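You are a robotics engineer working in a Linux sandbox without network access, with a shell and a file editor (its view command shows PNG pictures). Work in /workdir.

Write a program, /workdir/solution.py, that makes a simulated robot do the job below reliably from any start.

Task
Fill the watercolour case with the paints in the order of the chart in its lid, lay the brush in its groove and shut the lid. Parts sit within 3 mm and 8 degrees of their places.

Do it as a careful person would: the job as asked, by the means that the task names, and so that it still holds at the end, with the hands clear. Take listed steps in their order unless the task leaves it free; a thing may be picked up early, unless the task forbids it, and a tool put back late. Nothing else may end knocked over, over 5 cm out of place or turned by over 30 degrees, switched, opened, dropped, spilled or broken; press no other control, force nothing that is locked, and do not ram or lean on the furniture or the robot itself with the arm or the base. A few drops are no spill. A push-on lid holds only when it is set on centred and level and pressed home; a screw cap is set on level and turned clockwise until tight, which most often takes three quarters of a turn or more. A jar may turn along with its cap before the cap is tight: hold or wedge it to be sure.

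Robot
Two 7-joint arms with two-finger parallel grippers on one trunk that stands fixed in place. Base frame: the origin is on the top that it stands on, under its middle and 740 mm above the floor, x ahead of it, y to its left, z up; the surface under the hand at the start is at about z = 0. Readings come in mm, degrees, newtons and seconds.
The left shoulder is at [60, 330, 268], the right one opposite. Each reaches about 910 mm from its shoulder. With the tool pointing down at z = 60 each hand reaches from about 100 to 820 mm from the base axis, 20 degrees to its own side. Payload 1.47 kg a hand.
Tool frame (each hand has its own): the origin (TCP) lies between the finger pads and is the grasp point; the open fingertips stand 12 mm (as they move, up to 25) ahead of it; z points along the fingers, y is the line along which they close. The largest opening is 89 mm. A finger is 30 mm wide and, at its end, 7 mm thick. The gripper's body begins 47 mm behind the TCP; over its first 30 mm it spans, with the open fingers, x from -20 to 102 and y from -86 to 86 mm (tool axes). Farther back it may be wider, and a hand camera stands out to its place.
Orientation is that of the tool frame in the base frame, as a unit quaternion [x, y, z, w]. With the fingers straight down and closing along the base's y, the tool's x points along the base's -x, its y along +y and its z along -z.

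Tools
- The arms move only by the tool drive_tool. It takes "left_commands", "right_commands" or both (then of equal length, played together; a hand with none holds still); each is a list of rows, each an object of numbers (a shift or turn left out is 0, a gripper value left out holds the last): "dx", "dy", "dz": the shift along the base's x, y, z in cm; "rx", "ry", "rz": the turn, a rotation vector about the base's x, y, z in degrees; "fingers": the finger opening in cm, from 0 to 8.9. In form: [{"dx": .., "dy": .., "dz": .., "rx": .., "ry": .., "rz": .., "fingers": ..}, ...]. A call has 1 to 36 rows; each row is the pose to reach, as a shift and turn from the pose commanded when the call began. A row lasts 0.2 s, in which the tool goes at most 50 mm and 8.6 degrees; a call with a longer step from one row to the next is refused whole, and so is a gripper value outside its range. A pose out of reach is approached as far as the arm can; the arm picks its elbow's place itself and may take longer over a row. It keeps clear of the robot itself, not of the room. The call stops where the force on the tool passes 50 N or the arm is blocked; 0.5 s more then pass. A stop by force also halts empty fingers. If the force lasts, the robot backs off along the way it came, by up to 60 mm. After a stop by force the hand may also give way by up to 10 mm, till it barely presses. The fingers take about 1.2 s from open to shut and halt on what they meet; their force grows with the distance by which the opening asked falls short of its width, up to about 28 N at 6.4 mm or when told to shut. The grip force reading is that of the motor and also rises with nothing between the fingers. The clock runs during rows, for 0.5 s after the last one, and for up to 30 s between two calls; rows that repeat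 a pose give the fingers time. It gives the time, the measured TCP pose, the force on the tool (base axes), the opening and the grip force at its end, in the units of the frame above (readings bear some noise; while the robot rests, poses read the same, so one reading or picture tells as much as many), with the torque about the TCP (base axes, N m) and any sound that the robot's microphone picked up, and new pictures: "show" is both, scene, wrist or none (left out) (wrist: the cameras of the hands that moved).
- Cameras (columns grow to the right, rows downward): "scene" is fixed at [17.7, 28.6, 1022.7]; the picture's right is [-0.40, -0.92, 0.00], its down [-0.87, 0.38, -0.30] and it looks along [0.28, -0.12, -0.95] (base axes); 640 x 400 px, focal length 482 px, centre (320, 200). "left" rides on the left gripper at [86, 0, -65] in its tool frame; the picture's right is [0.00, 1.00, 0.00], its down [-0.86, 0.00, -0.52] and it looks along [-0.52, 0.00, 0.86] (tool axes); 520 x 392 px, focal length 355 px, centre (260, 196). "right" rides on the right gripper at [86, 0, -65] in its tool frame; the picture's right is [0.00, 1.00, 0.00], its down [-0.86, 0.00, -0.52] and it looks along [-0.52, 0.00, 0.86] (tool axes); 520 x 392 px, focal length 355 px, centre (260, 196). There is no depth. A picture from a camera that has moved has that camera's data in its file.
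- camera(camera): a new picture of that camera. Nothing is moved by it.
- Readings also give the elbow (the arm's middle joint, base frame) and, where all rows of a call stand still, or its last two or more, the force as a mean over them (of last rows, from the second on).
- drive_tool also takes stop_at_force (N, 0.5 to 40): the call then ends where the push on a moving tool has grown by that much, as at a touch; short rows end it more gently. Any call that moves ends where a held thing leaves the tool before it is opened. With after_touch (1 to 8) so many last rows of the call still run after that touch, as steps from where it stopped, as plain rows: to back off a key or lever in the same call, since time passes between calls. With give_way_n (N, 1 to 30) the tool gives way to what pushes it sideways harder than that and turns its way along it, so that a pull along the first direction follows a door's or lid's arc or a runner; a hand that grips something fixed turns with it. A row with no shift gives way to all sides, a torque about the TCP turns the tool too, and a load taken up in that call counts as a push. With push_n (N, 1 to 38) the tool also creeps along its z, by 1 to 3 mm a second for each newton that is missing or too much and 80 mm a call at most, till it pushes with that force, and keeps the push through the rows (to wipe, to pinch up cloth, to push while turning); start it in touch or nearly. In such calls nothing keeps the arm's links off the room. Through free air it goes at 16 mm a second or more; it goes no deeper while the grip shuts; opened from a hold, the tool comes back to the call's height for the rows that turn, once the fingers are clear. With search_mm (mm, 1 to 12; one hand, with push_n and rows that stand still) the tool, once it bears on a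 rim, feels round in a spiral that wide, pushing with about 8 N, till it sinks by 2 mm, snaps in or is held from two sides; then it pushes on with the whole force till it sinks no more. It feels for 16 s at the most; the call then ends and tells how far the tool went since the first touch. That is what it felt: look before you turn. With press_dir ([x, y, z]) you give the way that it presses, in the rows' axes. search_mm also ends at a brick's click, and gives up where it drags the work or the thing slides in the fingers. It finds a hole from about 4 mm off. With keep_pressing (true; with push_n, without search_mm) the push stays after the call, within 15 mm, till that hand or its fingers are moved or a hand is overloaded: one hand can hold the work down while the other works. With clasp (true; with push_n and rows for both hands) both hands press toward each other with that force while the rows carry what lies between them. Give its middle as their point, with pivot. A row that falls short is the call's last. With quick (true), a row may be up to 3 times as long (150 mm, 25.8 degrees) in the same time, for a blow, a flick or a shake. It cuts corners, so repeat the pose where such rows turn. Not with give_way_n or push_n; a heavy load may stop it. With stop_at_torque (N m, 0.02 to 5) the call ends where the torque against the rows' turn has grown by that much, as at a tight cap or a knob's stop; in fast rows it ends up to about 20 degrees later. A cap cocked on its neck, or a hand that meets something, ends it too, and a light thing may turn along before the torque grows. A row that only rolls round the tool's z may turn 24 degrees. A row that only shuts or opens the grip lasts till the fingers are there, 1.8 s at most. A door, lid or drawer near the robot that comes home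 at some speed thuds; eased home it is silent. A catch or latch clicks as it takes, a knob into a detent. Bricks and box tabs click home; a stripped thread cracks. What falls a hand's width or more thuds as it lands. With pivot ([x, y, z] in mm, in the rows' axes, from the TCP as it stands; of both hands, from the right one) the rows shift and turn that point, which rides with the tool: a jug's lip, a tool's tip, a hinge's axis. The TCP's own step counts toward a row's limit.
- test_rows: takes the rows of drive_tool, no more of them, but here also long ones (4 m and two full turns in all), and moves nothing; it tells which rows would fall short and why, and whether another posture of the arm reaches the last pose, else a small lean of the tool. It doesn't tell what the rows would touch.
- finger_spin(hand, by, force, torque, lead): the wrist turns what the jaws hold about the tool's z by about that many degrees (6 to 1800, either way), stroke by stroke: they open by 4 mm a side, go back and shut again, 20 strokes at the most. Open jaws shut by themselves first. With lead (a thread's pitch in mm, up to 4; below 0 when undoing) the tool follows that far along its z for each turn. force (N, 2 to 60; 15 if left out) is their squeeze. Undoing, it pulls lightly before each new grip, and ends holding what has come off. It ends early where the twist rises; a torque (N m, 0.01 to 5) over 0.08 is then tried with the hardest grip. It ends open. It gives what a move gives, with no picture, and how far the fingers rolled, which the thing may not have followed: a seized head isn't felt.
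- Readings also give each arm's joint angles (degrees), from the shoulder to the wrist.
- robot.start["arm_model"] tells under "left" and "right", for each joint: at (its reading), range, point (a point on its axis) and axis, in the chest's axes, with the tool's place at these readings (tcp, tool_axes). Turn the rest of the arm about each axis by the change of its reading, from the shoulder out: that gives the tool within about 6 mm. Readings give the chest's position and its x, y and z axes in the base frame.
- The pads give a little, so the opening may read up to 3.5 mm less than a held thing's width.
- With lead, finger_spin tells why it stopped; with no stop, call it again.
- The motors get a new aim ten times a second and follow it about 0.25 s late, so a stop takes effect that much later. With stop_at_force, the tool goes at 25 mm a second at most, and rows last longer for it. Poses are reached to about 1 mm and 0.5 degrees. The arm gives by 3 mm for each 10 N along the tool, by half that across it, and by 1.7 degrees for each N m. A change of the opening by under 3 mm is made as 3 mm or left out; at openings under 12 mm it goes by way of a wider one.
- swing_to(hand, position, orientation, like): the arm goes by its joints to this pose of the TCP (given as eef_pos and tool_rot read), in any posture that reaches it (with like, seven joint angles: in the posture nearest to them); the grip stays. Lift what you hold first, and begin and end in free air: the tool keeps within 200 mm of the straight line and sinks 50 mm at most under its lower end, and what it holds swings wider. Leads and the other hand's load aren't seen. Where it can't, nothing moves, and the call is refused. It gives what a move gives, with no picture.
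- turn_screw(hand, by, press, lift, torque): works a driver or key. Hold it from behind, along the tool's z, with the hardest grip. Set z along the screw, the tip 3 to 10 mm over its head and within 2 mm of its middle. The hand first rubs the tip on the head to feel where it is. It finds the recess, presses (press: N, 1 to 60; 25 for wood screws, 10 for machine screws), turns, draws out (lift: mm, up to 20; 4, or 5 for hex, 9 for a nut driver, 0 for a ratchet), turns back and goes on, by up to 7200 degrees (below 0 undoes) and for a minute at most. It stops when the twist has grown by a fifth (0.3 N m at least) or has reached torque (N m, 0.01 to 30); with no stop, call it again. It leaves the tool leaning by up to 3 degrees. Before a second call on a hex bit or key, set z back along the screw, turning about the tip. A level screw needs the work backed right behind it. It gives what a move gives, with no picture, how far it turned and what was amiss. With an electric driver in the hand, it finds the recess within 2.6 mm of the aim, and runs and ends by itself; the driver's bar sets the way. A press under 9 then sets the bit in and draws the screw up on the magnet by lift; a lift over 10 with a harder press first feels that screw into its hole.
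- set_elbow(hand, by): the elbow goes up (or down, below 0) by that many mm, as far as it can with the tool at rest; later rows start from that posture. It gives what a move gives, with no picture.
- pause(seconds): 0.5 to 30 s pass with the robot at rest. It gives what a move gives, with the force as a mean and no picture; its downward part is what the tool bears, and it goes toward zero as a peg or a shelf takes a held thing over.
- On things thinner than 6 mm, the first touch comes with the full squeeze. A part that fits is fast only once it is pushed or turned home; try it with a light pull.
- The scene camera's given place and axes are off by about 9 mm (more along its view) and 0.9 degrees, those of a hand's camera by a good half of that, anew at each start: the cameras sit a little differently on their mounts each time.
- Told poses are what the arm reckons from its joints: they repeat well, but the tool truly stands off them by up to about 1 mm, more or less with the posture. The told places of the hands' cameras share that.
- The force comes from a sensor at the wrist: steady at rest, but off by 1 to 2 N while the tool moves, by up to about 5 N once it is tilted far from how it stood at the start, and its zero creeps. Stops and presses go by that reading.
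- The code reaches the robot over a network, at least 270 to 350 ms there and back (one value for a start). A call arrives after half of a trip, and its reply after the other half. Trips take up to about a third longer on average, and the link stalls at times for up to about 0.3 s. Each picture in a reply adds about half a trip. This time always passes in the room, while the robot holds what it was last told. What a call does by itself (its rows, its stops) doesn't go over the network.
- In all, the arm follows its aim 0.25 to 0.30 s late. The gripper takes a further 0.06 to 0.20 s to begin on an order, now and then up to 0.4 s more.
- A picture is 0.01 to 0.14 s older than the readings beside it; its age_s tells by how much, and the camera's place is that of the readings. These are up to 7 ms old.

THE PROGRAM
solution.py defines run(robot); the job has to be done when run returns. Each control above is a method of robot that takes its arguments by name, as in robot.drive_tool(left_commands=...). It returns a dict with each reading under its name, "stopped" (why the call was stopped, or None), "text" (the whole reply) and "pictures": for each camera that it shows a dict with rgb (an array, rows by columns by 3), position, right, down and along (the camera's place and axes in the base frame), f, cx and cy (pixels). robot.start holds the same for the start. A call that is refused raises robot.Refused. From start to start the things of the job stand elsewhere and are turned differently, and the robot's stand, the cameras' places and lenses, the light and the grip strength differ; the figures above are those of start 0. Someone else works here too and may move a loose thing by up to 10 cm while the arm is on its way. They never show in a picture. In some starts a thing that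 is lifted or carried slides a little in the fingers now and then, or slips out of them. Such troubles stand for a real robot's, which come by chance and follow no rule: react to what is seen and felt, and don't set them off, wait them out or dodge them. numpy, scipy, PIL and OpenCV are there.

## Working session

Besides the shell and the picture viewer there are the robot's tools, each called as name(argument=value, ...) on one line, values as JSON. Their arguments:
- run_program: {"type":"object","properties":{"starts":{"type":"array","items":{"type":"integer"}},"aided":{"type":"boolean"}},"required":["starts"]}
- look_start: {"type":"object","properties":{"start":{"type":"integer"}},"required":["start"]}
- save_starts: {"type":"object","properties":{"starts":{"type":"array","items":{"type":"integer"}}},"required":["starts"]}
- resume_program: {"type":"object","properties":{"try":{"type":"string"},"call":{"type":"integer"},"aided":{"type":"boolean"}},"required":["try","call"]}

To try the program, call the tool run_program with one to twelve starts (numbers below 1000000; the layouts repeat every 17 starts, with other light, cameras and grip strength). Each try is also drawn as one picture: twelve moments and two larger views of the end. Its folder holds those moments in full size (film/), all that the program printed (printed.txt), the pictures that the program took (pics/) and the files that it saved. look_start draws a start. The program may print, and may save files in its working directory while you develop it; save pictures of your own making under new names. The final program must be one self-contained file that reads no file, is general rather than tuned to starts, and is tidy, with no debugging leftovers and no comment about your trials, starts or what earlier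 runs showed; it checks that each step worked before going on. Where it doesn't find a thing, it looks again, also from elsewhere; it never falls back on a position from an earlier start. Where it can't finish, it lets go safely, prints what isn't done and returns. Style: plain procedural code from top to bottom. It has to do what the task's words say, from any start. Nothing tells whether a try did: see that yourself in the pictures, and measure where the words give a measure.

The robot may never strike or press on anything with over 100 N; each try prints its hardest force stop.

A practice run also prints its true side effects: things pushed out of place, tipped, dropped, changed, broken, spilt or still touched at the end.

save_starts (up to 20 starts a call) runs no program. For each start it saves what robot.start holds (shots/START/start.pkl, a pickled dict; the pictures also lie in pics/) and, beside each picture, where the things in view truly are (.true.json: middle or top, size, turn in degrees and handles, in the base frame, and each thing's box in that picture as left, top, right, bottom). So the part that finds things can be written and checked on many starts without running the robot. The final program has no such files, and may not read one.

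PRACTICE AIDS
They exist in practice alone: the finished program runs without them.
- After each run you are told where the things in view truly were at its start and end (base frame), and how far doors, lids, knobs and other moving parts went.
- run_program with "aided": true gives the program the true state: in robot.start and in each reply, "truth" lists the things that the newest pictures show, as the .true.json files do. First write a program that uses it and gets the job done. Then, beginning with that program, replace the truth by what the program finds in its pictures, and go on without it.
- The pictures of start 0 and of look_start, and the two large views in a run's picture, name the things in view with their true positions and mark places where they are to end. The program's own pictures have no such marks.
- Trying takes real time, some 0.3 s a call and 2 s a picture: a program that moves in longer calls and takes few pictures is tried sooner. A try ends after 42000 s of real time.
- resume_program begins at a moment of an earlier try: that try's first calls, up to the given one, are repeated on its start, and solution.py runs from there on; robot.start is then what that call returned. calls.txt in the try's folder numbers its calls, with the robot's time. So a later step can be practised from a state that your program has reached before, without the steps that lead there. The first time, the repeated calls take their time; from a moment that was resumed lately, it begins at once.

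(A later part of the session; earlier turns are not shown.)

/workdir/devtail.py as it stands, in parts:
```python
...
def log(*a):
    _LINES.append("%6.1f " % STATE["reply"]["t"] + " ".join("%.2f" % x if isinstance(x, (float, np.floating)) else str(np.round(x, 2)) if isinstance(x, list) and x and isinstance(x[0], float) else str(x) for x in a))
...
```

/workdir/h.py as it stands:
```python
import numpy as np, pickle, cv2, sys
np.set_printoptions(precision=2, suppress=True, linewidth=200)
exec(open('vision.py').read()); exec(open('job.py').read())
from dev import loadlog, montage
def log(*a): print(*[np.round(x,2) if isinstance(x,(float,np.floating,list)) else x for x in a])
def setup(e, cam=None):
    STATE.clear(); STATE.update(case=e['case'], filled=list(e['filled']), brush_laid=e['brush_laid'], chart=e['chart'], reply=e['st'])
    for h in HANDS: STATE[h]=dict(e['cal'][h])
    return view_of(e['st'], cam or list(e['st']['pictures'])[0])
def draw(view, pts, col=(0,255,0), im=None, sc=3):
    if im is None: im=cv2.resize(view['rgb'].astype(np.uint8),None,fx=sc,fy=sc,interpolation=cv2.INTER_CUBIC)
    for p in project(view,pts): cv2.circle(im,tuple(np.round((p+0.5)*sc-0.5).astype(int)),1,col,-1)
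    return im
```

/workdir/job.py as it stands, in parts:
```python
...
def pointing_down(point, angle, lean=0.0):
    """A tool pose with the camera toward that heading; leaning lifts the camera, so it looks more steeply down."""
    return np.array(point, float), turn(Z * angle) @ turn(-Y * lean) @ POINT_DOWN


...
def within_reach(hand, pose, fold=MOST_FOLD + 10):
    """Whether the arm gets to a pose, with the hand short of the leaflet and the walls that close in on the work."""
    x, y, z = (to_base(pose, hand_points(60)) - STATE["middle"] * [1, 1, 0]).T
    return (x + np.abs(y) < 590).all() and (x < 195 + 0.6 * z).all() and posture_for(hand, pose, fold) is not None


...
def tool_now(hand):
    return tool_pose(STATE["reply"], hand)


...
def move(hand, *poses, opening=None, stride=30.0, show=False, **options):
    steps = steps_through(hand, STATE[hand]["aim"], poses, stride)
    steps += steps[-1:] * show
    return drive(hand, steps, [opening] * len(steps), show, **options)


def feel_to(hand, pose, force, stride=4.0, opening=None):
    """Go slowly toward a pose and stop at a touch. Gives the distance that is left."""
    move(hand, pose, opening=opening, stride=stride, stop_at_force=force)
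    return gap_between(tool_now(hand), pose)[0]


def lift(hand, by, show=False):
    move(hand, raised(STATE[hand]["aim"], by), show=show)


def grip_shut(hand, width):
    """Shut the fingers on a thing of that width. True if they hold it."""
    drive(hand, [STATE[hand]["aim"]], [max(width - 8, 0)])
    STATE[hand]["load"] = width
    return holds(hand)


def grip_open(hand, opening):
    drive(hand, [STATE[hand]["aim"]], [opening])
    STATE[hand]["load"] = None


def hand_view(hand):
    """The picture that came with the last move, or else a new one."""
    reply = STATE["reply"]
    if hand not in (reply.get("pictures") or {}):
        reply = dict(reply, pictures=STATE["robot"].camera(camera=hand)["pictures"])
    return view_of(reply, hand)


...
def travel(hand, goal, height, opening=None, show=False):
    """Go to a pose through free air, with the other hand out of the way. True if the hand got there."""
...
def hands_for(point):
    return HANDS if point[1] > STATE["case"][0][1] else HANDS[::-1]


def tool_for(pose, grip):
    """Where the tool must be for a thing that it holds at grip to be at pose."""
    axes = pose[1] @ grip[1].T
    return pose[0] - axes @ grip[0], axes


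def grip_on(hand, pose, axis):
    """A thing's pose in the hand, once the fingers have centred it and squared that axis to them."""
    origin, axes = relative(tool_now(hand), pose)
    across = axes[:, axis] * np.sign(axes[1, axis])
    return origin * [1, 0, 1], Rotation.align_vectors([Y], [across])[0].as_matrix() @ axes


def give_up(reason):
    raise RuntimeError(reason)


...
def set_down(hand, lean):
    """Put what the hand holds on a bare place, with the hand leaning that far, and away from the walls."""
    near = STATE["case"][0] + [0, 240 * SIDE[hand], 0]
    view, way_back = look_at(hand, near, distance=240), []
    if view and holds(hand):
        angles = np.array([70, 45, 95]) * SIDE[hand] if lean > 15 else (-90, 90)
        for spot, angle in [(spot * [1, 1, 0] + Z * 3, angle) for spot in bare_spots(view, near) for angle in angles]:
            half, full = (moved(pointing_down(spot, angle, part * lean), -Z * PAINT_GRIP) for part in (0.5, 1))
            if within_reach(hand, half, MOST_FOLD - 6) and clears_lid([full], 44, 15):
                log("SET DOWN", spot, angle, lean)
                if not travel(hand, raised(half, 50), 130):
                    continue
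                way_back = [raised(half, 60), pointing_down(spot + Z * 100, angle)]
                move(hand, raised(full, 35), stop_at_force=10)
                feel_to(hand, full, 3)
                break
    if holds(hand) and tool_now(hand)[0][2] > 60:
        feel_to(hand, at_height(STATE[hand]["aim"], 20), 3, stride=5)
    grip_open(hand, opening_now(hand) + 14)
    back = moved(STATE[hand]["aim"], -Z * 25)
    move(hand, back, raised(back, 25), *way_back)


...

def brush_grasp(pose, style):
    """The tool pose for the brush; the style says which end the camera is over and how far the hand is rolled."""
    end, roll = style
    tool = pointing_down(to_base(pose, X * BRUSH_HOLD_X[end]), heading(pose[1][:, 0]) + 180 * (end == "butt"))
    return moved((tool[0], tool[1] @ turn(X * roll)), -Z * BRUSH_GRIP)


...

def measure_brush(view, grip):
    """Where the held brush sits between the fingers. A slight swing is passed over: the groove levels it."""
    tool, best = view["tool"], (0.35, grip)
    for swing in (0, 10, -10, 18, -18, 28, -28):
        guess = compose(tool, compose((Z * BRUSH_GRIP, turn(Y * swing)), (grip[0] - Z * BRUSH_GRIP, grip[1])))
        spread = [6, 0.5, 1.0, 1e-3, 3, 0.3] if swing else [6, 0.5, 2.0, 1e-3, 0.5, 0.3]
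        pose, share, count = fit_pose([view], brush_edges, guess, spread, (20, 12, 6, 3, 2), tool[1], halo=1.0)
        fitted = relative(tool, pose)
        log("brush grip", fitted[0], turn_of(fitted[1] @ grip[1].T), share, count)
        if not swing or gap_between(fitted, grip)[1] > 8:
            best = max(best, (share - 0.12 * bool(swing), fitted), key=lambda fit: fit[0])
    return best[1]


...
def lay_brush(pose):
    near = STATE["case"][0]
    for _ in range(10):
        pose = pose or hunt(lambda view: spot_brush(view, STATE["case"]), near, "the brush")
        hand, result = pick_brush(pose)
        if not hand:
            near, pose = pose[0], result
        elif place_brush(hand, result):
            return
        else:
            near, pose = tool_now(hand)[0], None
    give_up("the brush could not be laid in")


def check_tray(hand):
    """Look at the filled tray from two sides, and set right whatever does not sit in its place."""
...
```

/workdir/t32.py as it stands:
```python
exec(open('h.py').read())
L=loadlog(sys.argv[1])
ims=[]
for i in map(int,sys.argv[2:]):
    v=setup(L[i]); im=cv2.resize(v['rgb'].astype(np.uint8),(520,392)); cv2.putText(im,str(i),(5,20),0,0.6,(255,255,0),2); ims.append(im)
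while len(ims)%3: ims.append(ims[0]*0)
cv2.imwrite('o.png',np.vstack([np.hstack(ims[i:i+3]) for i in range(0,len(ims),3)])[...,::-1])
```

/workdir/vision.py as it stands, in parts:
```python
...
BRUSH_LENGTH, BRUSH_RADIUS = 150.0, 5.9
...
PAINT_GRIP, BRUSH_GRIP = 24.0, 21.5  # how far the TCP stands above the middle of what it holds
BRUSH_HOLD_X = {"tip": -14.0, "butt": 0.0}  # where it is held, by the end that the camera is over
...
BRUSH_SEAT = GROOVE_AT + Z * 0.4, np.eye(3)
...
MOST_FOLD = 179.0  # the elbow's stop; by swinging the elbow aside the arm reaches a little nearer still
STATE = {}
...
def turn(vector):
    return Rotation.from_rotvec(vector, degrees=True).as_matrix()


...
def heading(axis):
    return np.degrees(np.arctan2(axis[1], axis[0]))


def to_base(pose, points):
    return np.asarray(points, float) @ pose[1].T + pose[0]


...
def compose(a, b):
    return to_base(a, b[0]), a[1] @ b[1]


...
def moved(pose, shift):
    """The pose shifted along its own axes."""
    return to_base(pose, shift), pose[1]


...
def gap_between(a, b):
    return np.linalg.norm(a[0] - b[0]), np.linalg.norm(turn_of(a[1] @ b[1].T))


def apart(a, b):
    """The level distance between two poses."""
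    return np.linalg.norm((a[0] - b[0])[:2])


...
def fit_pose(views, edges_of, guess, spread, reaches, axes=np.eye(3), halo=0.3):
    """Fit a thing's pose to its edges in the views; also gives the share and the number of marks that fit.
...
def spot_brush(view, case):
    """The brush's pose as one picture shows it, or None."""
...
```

```bash
cd /workdir && grep -E "SPOIL|FAILED|pick left|SET DOWN|INSERT|HUNT|sits|\[\('|STOPPED|leant|181| 180 " runs/028_start12/log.txt | cut -c1-170 | sed 's/call [0-9]* //' | head -150
```

```text
 136.5    pic 0 ['left'] [('case', [298.0, -115.0, 17.0], -88.0, 0), ('yellow', [289.0, 182.0, 17.0], -84.0, 0), ('orange', [326.0, -314.0, 17.0], -102.0, 0), ('re
 203.2 pick left 0.51
 205.4 SPOIL 0 left
 211.1    pic 6 ['left'] [('yellow', [284.0, 125.0, 147.0], 180.0, 32)]
 212.8 SET DOWN [258. 154.   3.] 70 50
 239.7 HUNT paint 1 [257.93 154.15  58.  ]
 258.0    pic 7 ['left'] [('yellow', [257.0, 151.0, 19.0], -88.0, 90), ('green', [283.0, 106.0, 17.0], -100.0, 0)]
 295.9 pick left 0.80
 301.1    pic 12 ['left'] [('yellow', [285.0, 124.0, 146.0], 0.0, 58)]
 303.8 SET DOWN [258. 154.   3.] 70 50.00
 332.2 HUNT paint 1 [257.3  154.77  58.1 ]
 350.5    pic 13 ['left'] [('yellow', [258.0, 153.0, 17.0], -111.0, 0)]
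 362.2 pick left 0.66
 364.5    pic 16 ['left'] [('yellow', [305.0, -37.0, 45.0], -88.0, 2)]
 370.6 INSERT [0.51 0.31 4.85] [ 0.3  0.1 -0.1]
 370.6    pic 17 ['left'] [('yellow', [305.0, -37.0, 47.0], -88.0, 1)]
 376.1 INSERT [-0.49 -0.13  0.48] [0.1 0.6 0.5]
 377.6    pic 18 ['left'] [('yellow', [306.0, -37.0, 27.0], -88.0, 0)]
 379.1 sits 0 [1.02]
 393.5 pick left 0.55
 395.5 SPOIL 1 right
 404.7    pic 21 ['right'] [('orange', [286.0, -363.0, 146.0], 124.0, 32)]
 406.4 SET DOWN [ 300. -476.    3.] -70 50
 421.0 HUNT paint 2 [ 300.27 -475.55   58.2 ]
 427.5    pic 22 ['right'] [('orange', [298.0, -470.0, 16.0], -160.0, 90)]
 458.5 pick left 0.67
 477.8    pic 26 ['right'] [('orange', [286.0, -363.0, 145.0], -56.0, 58)]
 479.9 SET DOWN [ 300. -476.    3.] -70 50.00
 487.8    ! drive_tool ['right q [ -33   -6   32  174 -101   44  166]']
 494.8 HUNT paint 2 [ 300.13 -475.35   58.4 ]
 501.0    pic 27 ['right'] [('orange', [301.0, -478.0, 8.0], 20.0, 0)]
 510.4 pick left 0.74
 512.6    pic 30 ['right'] [('orange', [307.0, -63.0, 46.0], 92.0, 0)]
 520.8 INSERT [-0.16  0.62  0.5 ] [ 0.2 -0.1 -0.6]
 522.0    pic 31 ['right'] [('orange', [307.0, -62.0, 27.0], 92.0, 0)]
 523.5 sits 1 [0.76]
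 540.4 pick left 0.50
 542.6 SPOIL 2 left
 548.1    pic 34 ['left'] [('red', [328.0, -173.0, 33.0], 104.0, 180)]
 549.6 HUNT paint 3 [ 293.9  -132.12  105.62]
 604.1 pick left 0.27
 606.3    pic 40 ['left'] [('red', [283.0, 124.0, 147.0], 90.0, 148)]
 610.6 SET DOWN [258. 154.   3.] 70 50.00
 637.3 HUNT paint 3 [257.85 154.1   57.7 ]
 655.5    pic 41 ['left'] [('red', [256.0, 148.0, 25.0], -20.0, 90)]
 685.7 pick left 0.44
 705.0    pic 47 ['left'] [('red', [284.0, 125.0, 147.0], 90.0, 58)]
 706.7 SET DOWN [258. 154.   3.] 70 50.00
 733.4 HUNT paint 3 [257.85 153.53  57.9 ]
 751.6    pic 48 ['left'] [('red', [257.0, 151.0, 17.0], -20.0, 0)]
 770.0 pick left 0.52
 775.3    pic 51 ['left'] [('red', [307.0, -89.0, 46.0], -88.0, 1)]
 780.3 INSERT [0.51 0.2  4.36] [-0.1  0.3 -0.5]
 780.3    pic 52 ['left'] [('orange', [307.0, -63.0, 27.0], 92.0, 0), ('red', [308.0, -88.0, 46.0], -88.0, 1)]
 785.7 INSERT [-0.23 -0.1   0.06] [-0.3  0.1  0.3]
 787.5    pic 53 ['left'] [('red', [308.0, -89.0, 27.0], -88.0, 0)]
 789.0 sits 2 [0.73]
 799.8 pick left 0.77
 802.0 SPOIL 3 right
 805.3    pic 56 ['right'] [('purple', [287.0, -362.0, 147.0], -146.0, 32)]
 807.4 SET DOWN [ 300. -476.    3.] -70 50
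 811.1    ! drive_tool ['right q [-37 -32  15 180 -36  17  80]']
 822.8 HUNT paint 4 [ 299.53 -476.1    57.8 ]
 829.1    pic 57 ['right'] [('purple', [298.0, -470.0, 10.0], -70.0, 90)]
 850.8    ! drive_tool ['right q [ -34  -31   15  181  -25   18 -108]']
 856.2 pick left 0.34
 875.8    pic 60 ['right'] [('purple', [287.0, -362.0, 147.0], 34.0, 58)]
 877.8 SET DOWN [ 300. -476.    3.] -70 50.00
 892.3 HUNT paint 4 [ 300.33 -475.58   58.  ]
 898.6    pic 61 ['right'] [('purple', [299.0, -475.0, 8.0], 111.0, 0)]
 912.0 pick left 0.63
 920.3    pic 64 ['right'] [('purple', [309.0, -114.0, 46.0], 92.0, 0)]
 926.0 INSERT [-0.33 -0.11  0.35] [ 0.  -0.3 -0.1]
 927.3    pic 65 ['right'] [('purple', [309.0, -114.0, 27.0], 92.0, 0)]
 928.8 sits 3 [1.09]
 941.7 pick left 0.73
 944.0 SPOIL 4 left
 949.1    pic 68 ['left'] [('blue', [311.0, 32.0, 8.0], -171.0, 0)]
 950.6 HUNT paint 5 [299.8   13.18  86.62]
 964.4 pick left 1.23
 970.6    pic 72 ['left'] [('blue', [309.0, -141.0, 46.0], -88.0, 1)]
 976.2 INSERT [ 0.12  0.28 -0.86] [-1.   1.2  2.8]
 977.4    pic 73 ['left'] [('blue', [310.0, -141.0, 27.0], -88.0, 0)]
 978.9 sits 4 [1.06]
 988.9 pick left 0.46
 991.1 SPOIL 5 left
 996.6    pic 76 ['left'] [('green', [337.0, 193.0, 17.0], 91.0, 180)]
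 998.0 HUNT paint 6 [329.78 159.92 102.36]
1021.8 pick left 0.33
1031.2    pic 82 ['left'] [('green', [285.0, 125.0, 147.0], 0.0, 148)]
1032.7 SET DOWN [258. 154.   3.] 70 50.00
1060.0 HUNT paint 6 [257.53 154.03  57.5 ]
1078.2    pic 83 ['left'] [('green', [257.0, 150.0, 19.0], 70.0, 90)]
1101.2 pick left 0.46
1120.3    pic 86 ['left'] [('green', [285.0, 125.0, 146.0], 180.0, 58)]
1121.9 SET DOWN [384. 280.   3.] 70 50.00
1147.4 HUNT paint 6 [384.15 279.36  57.9 ]
1164.2    pic 87 ['left'] [('green', [384.0, 279.0, 8.0], 70.0, 0)]
1178.4 pick left 0.67
1188.4    pic 90 ['left'] [('green', [285.0, 124.0, 147.0], -90.0, 12)]
1190.1 SET DOWN [258. 126.   3.] -90 -0.49
1203.2 HUNT paint 6 [257.76 126.69  58.1 ]
1212.0    pic 91 ['left'] [('green', [258.0, 126.0, 17.0], 0.0, 0)]
1231.4 pick left 0.26
1236.1    pic 94 ['left'] [('green', [311.0, -166.0, 45.0], -88.0, 1)]
1242.4 INSERT [ 0.26  0.08 -0.06] [-0.4  0.4  0. ]
1243.9    pic 95 ['left'] [('green', [311.0, -166.0, 27.0], -88.0, 0)]
1245.3 sits 5 [1.13]
1258.5 pick left 0.53
1260.6 SPOIL 6 right
1274.2    pic 98 ['right'] [('brown', [271.0, -176.0, 31.0], 2.0, 36)]
1275.7 HUNT paint 7 [ 285.38 -167.75  115.39]
1289.6 pick left 0.52
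1308.9    pic 102 ['right'] [('brown', [286.0, -362.0, 147.0], 34.0, 23)]
1311.0 SET DOWN [ 300. -476.    3.] -70 36.16
1325.4 HUNT paint 7 [ 300.33 -475.38   58.1 ]
1331.8    pic 103 ['right'] [('brown', [300.0, -476.0, 8.0], 110.0, 0)]
1345.3 pick left 1.02
1349.7    pic 106 ['right'] [('brown', [311.0, -191.0, 46.0], 92.0, 0)]
1355.1 INSERT [-0.01 -0.1   5.17] [-0.1 -0.7 -0.5]
1355.1    pic 107 ['right'] [('brown', [312.0, -192.0, 46.0], 93.0, 1)]
1359.6 INSERT [0.08 0.62 5.58] [-0.6 -0.9 -0.1]
1359.6    pic 108 ['right'] [('brown', [311.0, -191.0, 46.0], 92.0, 1)]
1364.3 INSERT [0.31 0.18 5.1 ] [-0.2 -0.7  0. ]
1364.3    ! drive_tool ['the right tool went since the first touch: [-0.7, -0.8, -4.8]', 'stopped in row 2 (right hand): it sank and bears again, or is held from
1372.4    pic 109 ['right'] [('brown', [312.0, -193.0, 27.0], 92.0, 0)]
1373.9 sits 6 [0.58]
```

```bash
cd /workdir && cp job.py job_v5.py && cp vision.py vision_v5.py && grep -v hardest runs/021_start12/log.txt | grep -B3 -A14 "sits 6" | cut -c1-200 | head -40
```

```text
 332.3    ! call 161 drive_tool ['head pan, tilt: [-13.0, 62.2]']
 332.3    pic 44 call 161 ['right'] [('brown', [312.0, -192.0, 27.0], -88.0, 0)]
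 333.7 case fit [ 0.06  0.02 -0.67] 0.98 59
 333.7 sits 6 [0.05 0.27 0.04] [-0.02 -0.24 -0.18] 1.00 0.59
 333.7    ! call 162 swing_to ['head pan, tilt: [-13.0, 62.2]', 'left q [ 18 -26   4 149   2  57 -62]', 'right q [ 28 -23   1 164   0  39 116]']
 335.6    ! call 163 drive_tool ['head pan, tilt: [-13.0, 62.2]']
 335.6    pic 45 call 163 ['right'] 
 338.4    ! call 164 drive_tool ['head pan, tilt: [-13.0, 62.2]']
 338.4    pic 46 call 164 ['right'] 
 341.3 brush fit ('tip', -7) [ 255.17 -344.54   22.41] -90.86 -1.70 0.89 225
 341.3    ! call 165 drive_tool ['head pan, tilt: [-13.0, 62.2]']
 343.1    ! call 166 drive_tool ['head pan, tilt: [-13.0, 62.2]']
 344.8 brush left 0.66
 344.8    ! call 167 drive_tool ['head pan, tilt: [-13.0, 62.2]']
 346.4    ! call 168 drive_tool ['head pan, tilt: [-13.0, 62.2]']
 349.3    ! call 169 drive_tool ['head pan, tilt: [-13.0, 62.2]']
 349.3    pic 47 call 169 ['right'] [('brush', [267.0, -117.0, 48.0], -87.0, 22)]
 351.4 brush grip [13.97  0.22 21.48] [-0.   -0.01  0.49] 0.63 80
--
 378.8 sits 3 [ 0.28  0.17 -0.68] [-0.77 -2.31  0.32] 1.00 1.03
 378.8 sits 4 [ 0.61 -0.27 -0.87] [ 0.63 -2.42 -0.86] 1.00 1.01
 378.8 sits 5 [-0.65 -0.01 -0.51] [0.01 3.37 0.16] 1.00 1.10
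 378.8 sits 6 [-0.97 -0.03  0.16] [-2.18  4.53 -0.56] 1.00 0.78
 378.8 brush sits [0.64 0.3  0.69] [-0.    1.51  0.35] 0.75
 378.8    ! call 183 drive_tool ['head pan, tilt: [-13.0, 62.2]']
 382.5    ! call 184 drive_tool ['head pan, tilt: [-13.0, 62.2]', 'right q [ 10 -31 -27 150 -16  59  74]']
 385.1    ! call 185 drive_tool ['head pan, tilt: [-13.0, 62.2]']
 393.6 arc True [-0.6  0.2 -0.2]
 393.6    ! call 186 drive_tool ['head pan, tilt: [-13.0, 62.2]', 'heard: thud']
 396.5    ! call 187 drive_tool ['head pan, tilt: [-13.0, 62.2]']
 398.0    ! call 188 drive_tool ['head pan, tilt: [-13.0, 62.2]']
 400.1    ! call 189 drive_tool ['head pan, tilt: [-13.0, 62.2]']
 404.0 lid top -7.00 [ 0.4 -0.1  0.5]
 404.0    ! call 190 drive_tool ['head pan, tilt: [-13.0, 62.2]']
 404.0    pic 51 call 190 ['left'] [('brush', [267.0, -116.0, 25.0], -88.0, 45), ('lid', [298.0, -115.0, 37.0], -0.0, None)]
 405.6    ! call 191 drive_tool ['head pan, tilt: [-13.0, 62.2]']
 409.4    ! call 192 swing_to ['head pan, tilt: [-13.0, 62.2]', 'left q [ 38 -27 -14 149  -8  57 -54]', 'right q [-20 -28   0 150   0  57  60]']
```

```bash
cd /workdir && cat > snip.txt <<'E'
STATE["filled"].add(6)
real = place_brush
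case = STATE["case"]
plans = [(to_base(case, (5, -27, 22)), 6), (to_base(case, (20, 5, 35)), 25), ((320, -330, 90), 40), (to_base(case, (60, -62, 45)), 10), ((300, -235, 70), 80)]
def spoil(hand, grip):
    if not plans:
        return real(hand, grip)
    point, angle = plans.pop(0)
    pose = tool_for((np.array(point, float), turn(Z * angle) @ case[1]), grip)
    log("SPOIL", hand, travel(hand, pose, 135))
    grip_open(hand, 40)
    lift(hand, 60, show=True)
    return False
globals()["place_brush"] = spoil
pose = None
for _ in range(3):
    try:
        lay_brush(None)
        break
    except RuntimeError as e:
        log("FAILED", e)
check_tray("left")
E
python3 mkresume.py 021_start12 44 snip.txt
```

```text
resume at call 161
```

resume_program(try="021_start12", call=161, aided=true)

```text
start 12: the program ran to its end; ended at 2179 s after 1013 calls; force stops 0; side effects: none; picture: runs/029_start12/film.png
truly, at the start (base frame, mm): watercolour case middle [298.0, -115.0, 17.0], turned -88.0 degrees; yellow paint block middle [289.0, 182.0, 17.0], turned -84.0 degrees; orange paint block middle [326.0, -314.0, 17.0], turned -102.0 degrees; red paint block middle [383.0, 147.0, 17.0], turned -76.0 degrees; purple paint block middle [391.0, -405.0, 17.0], turned -93.0 degrees; blue paint block middle [379.0, 206.0, 17.0], turned -85.0 degrees; green paint block middle [283.0, 107.0, 17.0], turned -102.0 degrees; brown paint block middle [396.0, -285.0, 17.0], turned -76.0 degrees; travel brush middle [255.0, -344.0, 23.0], turned -91.0 degrees; leaflet middle [607.0, -99.0, 133.0], turned -90.0 degrees; watercolour case lid middle [379.0, -112.0, 68.0], turned to 112.0 degrees (shut 0.0, open 112.0); pink paint block middle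 [378.0, 87.0, 17.0], turned -93.0 degrees; black craft board middle [333.0, -114.0, 5.0], turned -88.0 degrees; teal paint block middle [400.0, -343.0, 17.0], turned -83.0 degrees; black craft board middle [341.0, -344.0, 11.0], turned -90.0 degrees; black craft board middle [338.0, 147.0, 5.0], turned -90.0 degrees
truly, at the end (base frame, mm): watercolour case middle [298.0, -115.0, 17.0], turned -88.0 degrees; yellow paint block middle [306.0, -36.0, 27.0], turned -88.0 degrees; orange paint block middle [308.0, -62.0, 27.0], turned -88.0 degrees; red paint block middle [308.0, -88.0, 27.0], turned -87.0 degrees; purple paint block middle [309.0, -114.0, 27.0], turned -88.0 degrees; blue paint block middle [310.0, -140.0, 27.0], turned -88.0 degrees; green paint block middle [311.0, -166.0, 27.0], turned -88.0 degrees; brown paint block middle [313.0, -192.0, 27.0], turned -88.0 degrees; travel brush middle [270.0, -119.0, 31.0], turned -100.0 degrees; watercolour case lid middle [379.0, -111.0, 68.0], turned to 112.0 degrees (shut 0.0, open 112.0); black craft board middle [333.0, -114.0, 5.0], turned -88.0 degrees; black craft board middle [338.0, 147.0, 5.0], turned -90.0 degrees; pink paint block middle [378.0, 87.0, 17.0], turned -93.0 degrees; black craft board middle [341.0, -344.0, 11.0], turned -90.0 degrees; teal paint block middle [400.0, -343.0, 17.0], turned -83.0 degrees; leaflet middle [607.0, -99.0, 133.0], turned -90.0 degrees
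truly, parts that move: watercolour case lid turns from 0 (shut) to 112 (open) degrees: 112 at the start, 112 to 112 on the way, 112 at the end
Traceback (most recent call last):
  File "solution.py", line 1540, in run
    _run(_Spy(robot))
    ~~~~^^^^^^^^^^^^^
  File "solution.py", line 1498, in run
    check_tray("left")
    ~~~~~~~~~~^^^^^^^^
  File "solution.py", line 1384, in check_tray
    lay_brush(None)
    ~~~~~~~~~^^^^^^
  File "solution.py", line 1369, in lay_brush
    give_up("the brush could not be laid in")
    ~~~~~~~^^^^^^^^^^^^^^^^^^^^^^^^^^^^^^^^^^
  File "solution.py", line 917, in give_up
    raise RuntimeError(reason)
RuntimeError: the brush could not be laid in
```

```bash
cd /workdir && grep -E "SPOIL|FAILED|brush|SET DOWN|STOPPED|leant" runs/029_start12/log.txt | cut -c1-200 | sed 's/call [0-9]* //' | head -70
```

```text
 333.7 HUNT the brush [ 297.2  -115.11   25.  ]
 352.4    pic 0 ['right'] [('case', [298.0, -115.0, 17.0], -88.0, 0), ('yellow', [306.0, -37.0, 27.0], -88.0, 0), ('orange', [307.0, -63.0, 27.0], -88.0, 0), ('red', [308.0, -89.0, 27.0], -88.
 385.1 brush fit ('tip', 7) [251.56 -41.11  21.95] 92.10 -0.68 0.36 90
 385.1 HUNT the brush [251.52 -43.94  25.1 ]
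 477.7 brush fit ('tip', -7) [ 255.19 -344.91   22.9 ] -90.87 -1.22 0.90 227
 480.9 brush left 0.20
 486.2 SPOIL right True
 487.6    pic 10 ['right'] [('brush', [269.0, -120.0, 31.0], -101.0, 17)]
 489.1 HUNT the brush [ 267.7 -107.2  128.3]
 519.1 brush fit ('tip', 0) [ 269.51 -120.05   30.19] -101.19 -1.63 0.72 181
 522.8 brush left 6.83
 525.1 HUNT the brush [ 270.36 -120.24   29.49]
 566.6 brush fit ('tip', 0) [ 268.56 -119.71   29.6 ] -100.34 -1.76 0.73 184
 569.9 brush left 7.28
 572.2 HUNT the brush [ 269.95 -120.28   29.81]
 616.4 brush fit ('tip', 0) [ 269.16 -120.29   30.84] -100.94 -1.17 0.61 154
 620.0 brush left 6.32
 622.5 HUNT the brush [ 270.15 -119.92   29.23]
 665.6 brush fit ('tip', 0) [ 269.54 -119.5    29.72] -101.05 -1.79 0.73 183
 669.1 brush left 7.25
 671.5 FAILED the brush could not be laid in
 671.5 HUNT the brush [ 297.2  -115.11   25.  ]
 715.1 brush fit ('tip', 0) [ 269.48 -119.67   29.29] -101.11 -2.02 0.70 177
 718.3 brush left 7.44
 720.7 HUNT the brush [ 269.73 -120.46   30.32]
 764.0 brush fit ('tip', 0) [ 269.39 -119.68   30.01] -101.01 -1.75 0.72 181
 767.7 brush left 6.99
 770.0 HUNT the brush [ 270.3  -119.94   29.78]
 813.0 brush fit ('tip', 0) [ 269.61 -120.14   30.68] -100.98 -1.49 0.73 183
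 816.7 brush left 6.29
 819.0 HUNT the brush [ 269.96 -120.07   29.87]
 862.3 brush fit ('tip', 0) [ 268.92 -119.14   29.14] -100.23 -2.11 0.71 179
 865.4 brush left 7.94
 867.8 HUNT the brush [ 270.07 -120.     29.14]
 911.7 brush fit ('tip', 0) [ 269.59 -119.76   29.83] -100.96 -1.98 0.74 187
 915.3 brush left 7.31
 917.6 HUNT the brush [ 270.1  -120.02   29.3 ]
 960.8 brush fit ('tip', 0) [ 268.93 -119.93   30.92] -100.13 -1.42 0.69 173
 964.5 brush left 6.29
 966.8 HUNT the brush [ 270.11 -119.97   29.7 ]
1010.9 brush fit ('tip', 0) [ 269.49 -119.62   29.29] -100.93 -1.92 0.72 182
1014.5 brush left 7.85
1016.8 HUNT the brush [ 270.05 -119.78   29.32]
1037.6    pic 44 ['right'] [('brush', [270.0, -120.0, 31.0], -100.0, 18)]
1060.2 brush fit ('tip', 0) [ 268.91 -119.41   29.6 ] -100.19 -1.95 0.67 169
1063.4 brush left 7.43
1065.8 HUNT the brush [ 270.08 -119.8    29.72]
1110.1 brush fit ('tip', 0) [ 268.7  -119.21   29.17] -100.10 -2.11 0.73 184
1113.5 brush left 7.71
1115.8 HUNT the brush [ 270.2  -119.9    28.72]
1159.9 brush fit ('tip', 0) [ 268.92 -119.78   30.1 ] -99.96 -1.69 0.71 178
1163.4 brush left 6.68
1165.8 FAILED the brush could not be laid in
1165.8 HUNT the brush [ 297.2  -115.11   25.  ]
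1210.0 brush fit ('tip', 0) [ 269.39 -119.54   29.81] -100.78 -1.82 0.66 167
1213.0 brush left 7.27
1215.3 HUNT the brush [ 269.76 -120.09   31.38]
1258.4 brush fit ('tip', 0) [ 269.61 -119.88   30.31] -100.73 -1.70 0.71 179
1262.0 brush left 6.61
1264.3 HUNT the brush [ 270.29 -119.96   29.52]
1307.4 brush fit ('tip', 0) [ 269.63 -119.76   30.11] -100.74 -1.69 0.71 180
1311.0 brush left 6.98
1313.3 HUNT the brush [ 270.23 -120.08   29.31]
1356.6 brush fit ('tip', 0) [ 268.92 -119.34   29.9 ] -99.96 -1.89 0.67 170
1360.3 brush left 7.07
1362.7 HUNT the brush [ 269.83 -119.78   29.65]
1406.6 brush fit ('tip', 0) [ 269.61 -119.61   29.94] -100.70 -1.80 0.70 176
1410.3 brush left 7.12
1412.6 HUNT the brush [ 270.14 -119.72   29.31]
1457.3 brush fit ('tip', 0) [ 269.81 -120.13   31.06] -100.69 -1.33 0.67 168
```

```bash
cd /workdir && python3 - <<'E'
v=open('vision.py').read(); j=open('job.py').read()
def rep(s,a,b):
    assert s.count(a)==1,(s.count(a),a)
    return s.replace(a,b)
a=j.index('def brush_grasp'); b=j.index('def measure_brush')
j=j[:a]+'''def brush_grasp(pose, end, slide, roll):
    """The tool pose for the brush with the camera over that end, the hand slid along it and rolled about it."""
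    hold = to_base(pose, X * (BRUSH_HOLD_X[end] + slide))
    tool = pointing_down(hold, heading(pose[1][:, 0]) + 180 * (end == "butt"))
    return moved((tool[0], tool[1] @ turn(X * roll)), -Z * BRUSH_GRIP)


def pick_brush(pose):
    """Take the brush by its handle. Gives the hand and the grip; or None and its pose, if that is known.

    Where a finger has met something, the next try is at another place on the handle and with less of an opening.
    """
    seat, misses = compose(STATE["case"], BRUSH_SEAT), len(STATE["misses"])
    slide, opening = (0, 0, -25, 20, -40)[misses % 5], 18 if misses else 26
    for hand, style in [(hand, (end, slide, roll)) for hand in hands_for(pose[0]) for end in ("tip", "butt")
                        for roll in (0, 7, -7, 14, -14, 22, -22)]:
        grasp = brush_grasp(pose, *style)
        if (within_reach(hand, grasp, MOST_FOLD - 2) and within_reach(hand, brush_grasp(seat, *style[:2], 0))
                and travel(hand, moved(grasp, (15, 30 * np.sign(grasp[1][0, 1]), -110)), 130, 70, show=True)):
            break
    else:
        return None, None
    views = [hand_view(hand)]
    seen = spot_brush(views[0], STATE["case"]) or pose
    if apart(seen, pose) > 15 or gap_between(brush_grasp(seen, *style), grasp)[1] > 15:
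        return None, seen
    move(hand, moved(brush_grasp(seen, *style), (10, 0, -45)), opening=60, show=True)
    views.append(hand_view(hand))
    pose, share, _ = fit_pose(views, brush_edges, seen, [5, 5, 10, 1e-3, 4, 3], (14, 8, 4, 2), seen[1], halo=1.0)
    log("brush fit", style, pose[0], heading(pose[1][:, 0]), pose[1][2, 0] * 57.3, share)
    if share < 0.55:
        return None, None
    grasp = brush_grasp(pose, *style)
    move(hand, moved(grasp, -Z * 16), opening=opening)
    left = feel_to(hand, grasp, 5)
    log("brush left", left)
    if left < 6 and grip_shut(hand, 2 * BRUSH_RADIUS):
        return hand, grip_on(hand, pose, 1)
    STATE["misses"].append((pose, 1))
    grip_open(hand, opening)
    lift(hand, 45)
    return None, pose


'''+j[b:]
j=rep(j,'''    near = STATE["case"][0]
    for _ in range(10):
''','''    near, STATE["misses"] = STATE["case"][0], []
    for _ in range(12):
''')
j=rep(j,'''            near, pose = tool_now(hand)[0], None
    give_up("the brush''','''            near, pose, STATE["misses"] = tool_now(hand)[0], None, []
    give_up("the brush''')
open('vision.py','w').write(v); open('job.py','w').write(j)
E
sed -i 's/^for _ in range(3):/for _ in range(2):/; s/^check_tray("left")/log("END", STATE["brush_laid"] and brush_sits(look_over_tray("left")))/' snip.txt; python3 mkresume.py 021_start12 44 snip.txt
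python3 t32.py 029_start12 0 1 2 3 4 5 6 7 8
```

```text
resume at call 161
```

resume_program(try="021_start12", call=161, aided=true)

```text
start 12: the program ran to its end; ended at 895 s after 296 calls; force stops 0; side effects: none; picture: runs/030_start12/film.png
truly, at the start (base frame, mm): watercolour case middle [298.0, -115.0, 17.0], turned -88.0 degrees; yellow paint block middle [289.0, 182.0, 17.0], turned -84.0 degrees; orange paint block middle [326.0, -314.0, 17.0], turned -102.0 degrees; red paint block middle [383.0, 147.0, 17.0], turned -76.0 degrees; purple paint block middle [391.0, -405.0, 17.0], turned -93.0 degrees; blue paint block middle [379.0, 206.0, 17.0], turned -85.0 degrees; green paint block middle [283.0, 107.0, 17.0], turned -102.0 degrees; brown paint block middle [396.0, -285.0, 17.0], turned -76.0 degrees; travel brush middle [255.0, -344.0, 23.0], turned -91.0 degrees; leaflet middle [607.0, -99.0, 133.0], turned -90.0 degrees; watercolour case lid middle [379.0, -112.0, 68.0], turned to 112.0 degrees (shut 0.0, open 112.0); pink paint block middle [378.0, 87.0, 17.0], turned -93.0 degrees; black craft board middle [333.0, -114.0, 5.0], turned -88.0 degrees; teal paint block middle [400.0, -343.0, 17.0], turned -83.0 degrees; black craft board middle [341.0, -344.0, 11.0], turned -90.0 degrees; black craft board middle [338.0, 147.0, 5.0], turned -90.0 degrees
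truly, at the end (base frame, mm): watercolour case middle [299.0, -115.0, 17.0], turned -88.0 degrees; yellow paint block middle [307.0, -37.0, 27.0], turned -88.0 degrees; orange paint block middle [308.0, -63.0, 27.0], turned -88.0 degrees; red paint block middle [309.0, -89.0, 27.0], turned -88.0 degrees; purple paint block middle [309.0, -115.0, 27.0], turned -87.0 degrees; blue paint block middle [310.0, -141.0, 27.0], turned -88.0 degrees; green paint block middle [311.0, -166.0, 27.0], turned -88.0 degrees; brown paint block middle [313.0, -192.0, 27.0], turned -88.0 degrees; travel brush middle [240.0, -177.0, 15.0], turned -81.0 degrees; black craft board middle [333.0, -114.0, 5.0], turned -88.0 degrees; watercolour case lid middle [380.0, -112.0, 68.0], turned to 112.0 degrees (shut 0.0, open 112.0); black craft board middle [338.0, 147.0, 5.0], turned -90.0 degrees; pink paint block middle [378.0, 87.0, 17.0], turned -93.0 degrees; black craft board middle [341.0, -344.0, 11.0], turned -90.0 degrees; teal paint block middle [400.0, -343.0, 17.0], turned -83.0 degrees; leaflet middle [607.0, -99.0, 133.0], turned -90.0 degrees
truly, parts that move: watercolour case lid turns from 0 (shut) to 112 (open) degrees: 112 at the start, 112 to 112 on the way, 112 at the end
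```

View /workdir/o.png

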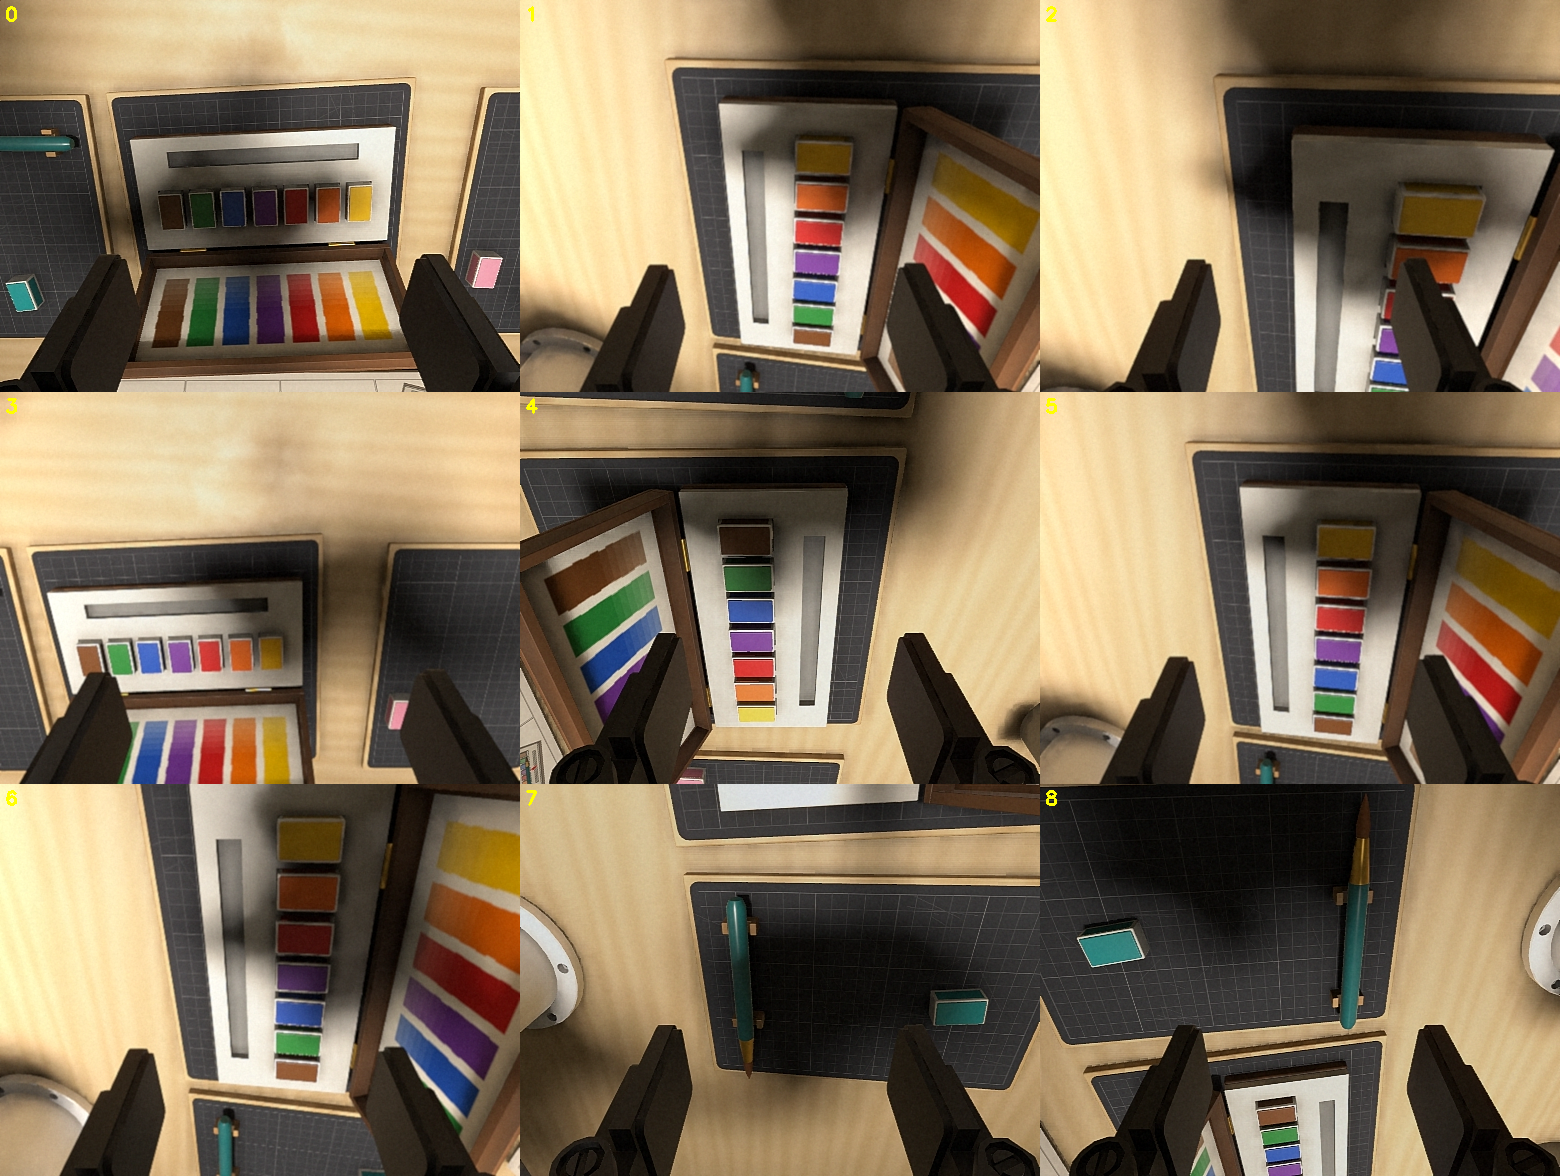

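```bash
cd /workdir; grep -E "SPOIL|FAILED|brush|END" runs/030_start12/log.txt | cut -c1-220 | head -80; wc -l vision.py job.py devtail.py
```

```text
 333.7 HUNT the brush [ 297.2  -115.11   25.  ]
 352.4    pic 0 call 11 ['right'] [('case', [298.0, -115.0, 17.0], -88.0, 0), ('yellow', [306.0, -37.0, 27.0], -88.0, 0), ('orange', [307.0, -63.0, 27.0], -88.0, 0), ('red', [308.0, -89.0, 27.0], -88.0, 0), ('purple', [3
 384.2 brush fit ('tip', 0, 7) [251.8  -41.4   22.83] 92.47 -2.28 0.35
 384.2 HUNT the brush [251.31 -43.81  24.74]
 492.2 brush fit ('tip', 0, -7) [ 254.94 -344.52   22.3 ] -90.91 -1.47 0.90
 495.5 brush left 0.38
 501.1 SPOIL right True
 502.5    pic 10 call 86 ['right'] [('brush', [266.0, -120.0, 26.0], -88.0, 3)]
 504.2 HUNT the brush [ 267.6 -107.   128.9]
 531.7 brush fit ('tip', 0, 0) [ 266.62 -120.82   26.89] -88.17 -0.75 0.75
 535.8 brush left 2.70
 539.0 SPOIL right False
 540.6    pic 14 call 104 ['right'] [('purple', [309.0, -115.0, 27.0], -87.0, 0), ('brush', [267.0, -120.0, 25.0], -88.0, 15)]
 542.1 HUNT the brush [ 266.1 -106.4  175.6]
 569.7 brush fit ('tip', 0, 0) [ 266.98 -119.8    24.31] -87.98 -1.54 0.85
 573.2 brush left 4.95
 581.6    pic 18 call 123 ['right'] [('orange', [308.0, -63.0, 27.0], -88.0, 0), ('brown', [313.0, -192.0, 27.0], -88.0, 0), ('brush', [268.0, -119.0, 25.0], -88.0, 15), ('lid', [380.0, -112.0, 68.0], 112.0, None)]
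 586.4 brush fit ('tip', 0, 0) [ 267.94 -119.26   24.99] -87.57 -0.76 0.84
 590.4 brush left 3.46
 598.8 SPOIL right True
 600.3    pic 20 call 133 ['right'] [('brush', [319.0, -332.0, 15.0], -48.0, 88)]
 601.8 HUNT the brush [ 310.3 -319.6  174.8]
 636.0 brush fit ('tip', 0, 0) [ 319.79 -332.39   15.48] -47.55 -1.22 0.87
 639.2 brush left 0.25
 645.1 SPOIL right True
 646.7    pic 24 call 159 ['right'] [('brush', [235.0, -179.0, 15.0], -78.0, 11)]
 648.2 HUNT the brush [ 234.8 -162.9  151.5]
 691.4 brush fit ('tip', 0, 0) [ 235.44 -178.89   14.88] -78.12 -1.55 0.82
 694.3 brush left 13.36
 703.0 brush fit ('tip', 0, 0) [ 235.51 -179.12   15.08] -78.21 -1.50 0.77
 706.8 brush left 6.78
 713.8 brush fit ('tip', -25, 0) [ 235.43 -179.53   15.15] -78.26 -2.03 0.65
 717.7 brush left 4.19
 722.9 FAILED the brush could not be laid in
 722.9 HUNT the brush [ 297.2  -115.11   25.  ]
 742.0    pic 32 call 213 ['right'] [('brush', [239.0, -178.0, 15.0], -78.0, 37)]
 763.7 brush fit ('tip', 0, 0) [ 238.78 -178.16   15.01] -78.59 -1.62 0.76
 766.6 brush left 13.01
 769.0    pic 35 call 228 ['right'] [('brush', [239.0, -178.0, 15.0], -79.0, 41)]
 773.7 brush fit ('tip', 0, 0) [ 239.01 -178.51   15.54] -78.84 -1.75 0.75
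 777.1 brush left 12.64
 779.6    pic 37 call 234 ['right'] [('brush', [239.0, -178.0, 15.0], -79.0, 43)]
 784.4 brush fit ('tip', -25, 0) [ 239.1  -178.3    15.23] -78.83 -1.93 0.71
 788.2 brush left 9.47
 792.1    pic 39 call 241 ['right'] [('yellow', [307.0, -37.0, 27.0], -88.0, 0), ('brush', [239.0, -178.0, 15.0], -79.0, 45)]
 797.0 brush fit ('tip', 20, 0) [ 239.04 -178.41   15.09] -78.95 -1.35 0.80
 800.4 brush left 13.75
 807.6 brush fit ('tip', -40, 0) [ 238.96 -178.34   15.2 ] -79.10 -2.09 0.68
 811.7 brush left 3.85
 817.5    pic 43 call 254 ['right'] [('brush', [240.0, -178.0, 15.0], -80.0, 64)]
 822.4 brush fit ('tip', 0, 0) [ 239.74 -177.86   14.85] -79.94 -1.56 0.71
 825.8 brush left 13.48
 828.1    pic 45 call 260 ['right'] [('brush', [240.0, -177.0, 15.0], -80.0, 66)]
 832.7 brush fit ('tip', 0, 0) [ 240.14 -178.56   17.11] -79.97 -0.71 0.63
 836.3 brush left 11.42
 843.4 brush fit ('tip', -25, 0) [ 240.08 -178.2    16.6 ] -79.99 -1.04 0.65
 847.1 brush left 10.80
 849.4    pic 49 call 272 ['right'] [('brush', [240.0, -177.0, 15.0], -80.0, 69)]
 854.3 brush fit ('tip', 20, 0) [ 239.65 -177.54   14.39] -80.22 -1.49 0.79
 857.8 brush left 14.60
 860.2    pic 51 call 278 ['right'] [('brush', [240.0, -177.0, 15.0], -80.0, 75)]
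 865.1 brush fit ('tip', -40, 0) [ 240.32 -177.72   15.19] -80.58 -1.92 0.64
 869.0 brush left 4.90
 873.4    pic 53 call 285 ['right'] [('case', [299.0, -115.0, 17.0], -88.0, 0), ('red', [309.0, -89.0, 27.0], -88.0, 0), ('brush', [240.0, -177.0, 15.0], -81.0, 79)]
 878.4 brush fit ('tip', 0, 0) [ 240.33 -178.17   16.37] -81.08 -1.30 0.71
 881.9 brush left 11.92
 889.0 brush fit ('tip', 0, 0) [ 240.52 -178.25   16.65] -81.03 -1.10 0.63
 892.8 brush left 11.79
 895.1 FAILED the brush could not be laid in
 895.1 END False
  635 vision.py
  835 job.py
   47 devtail.py
 1517 total
```

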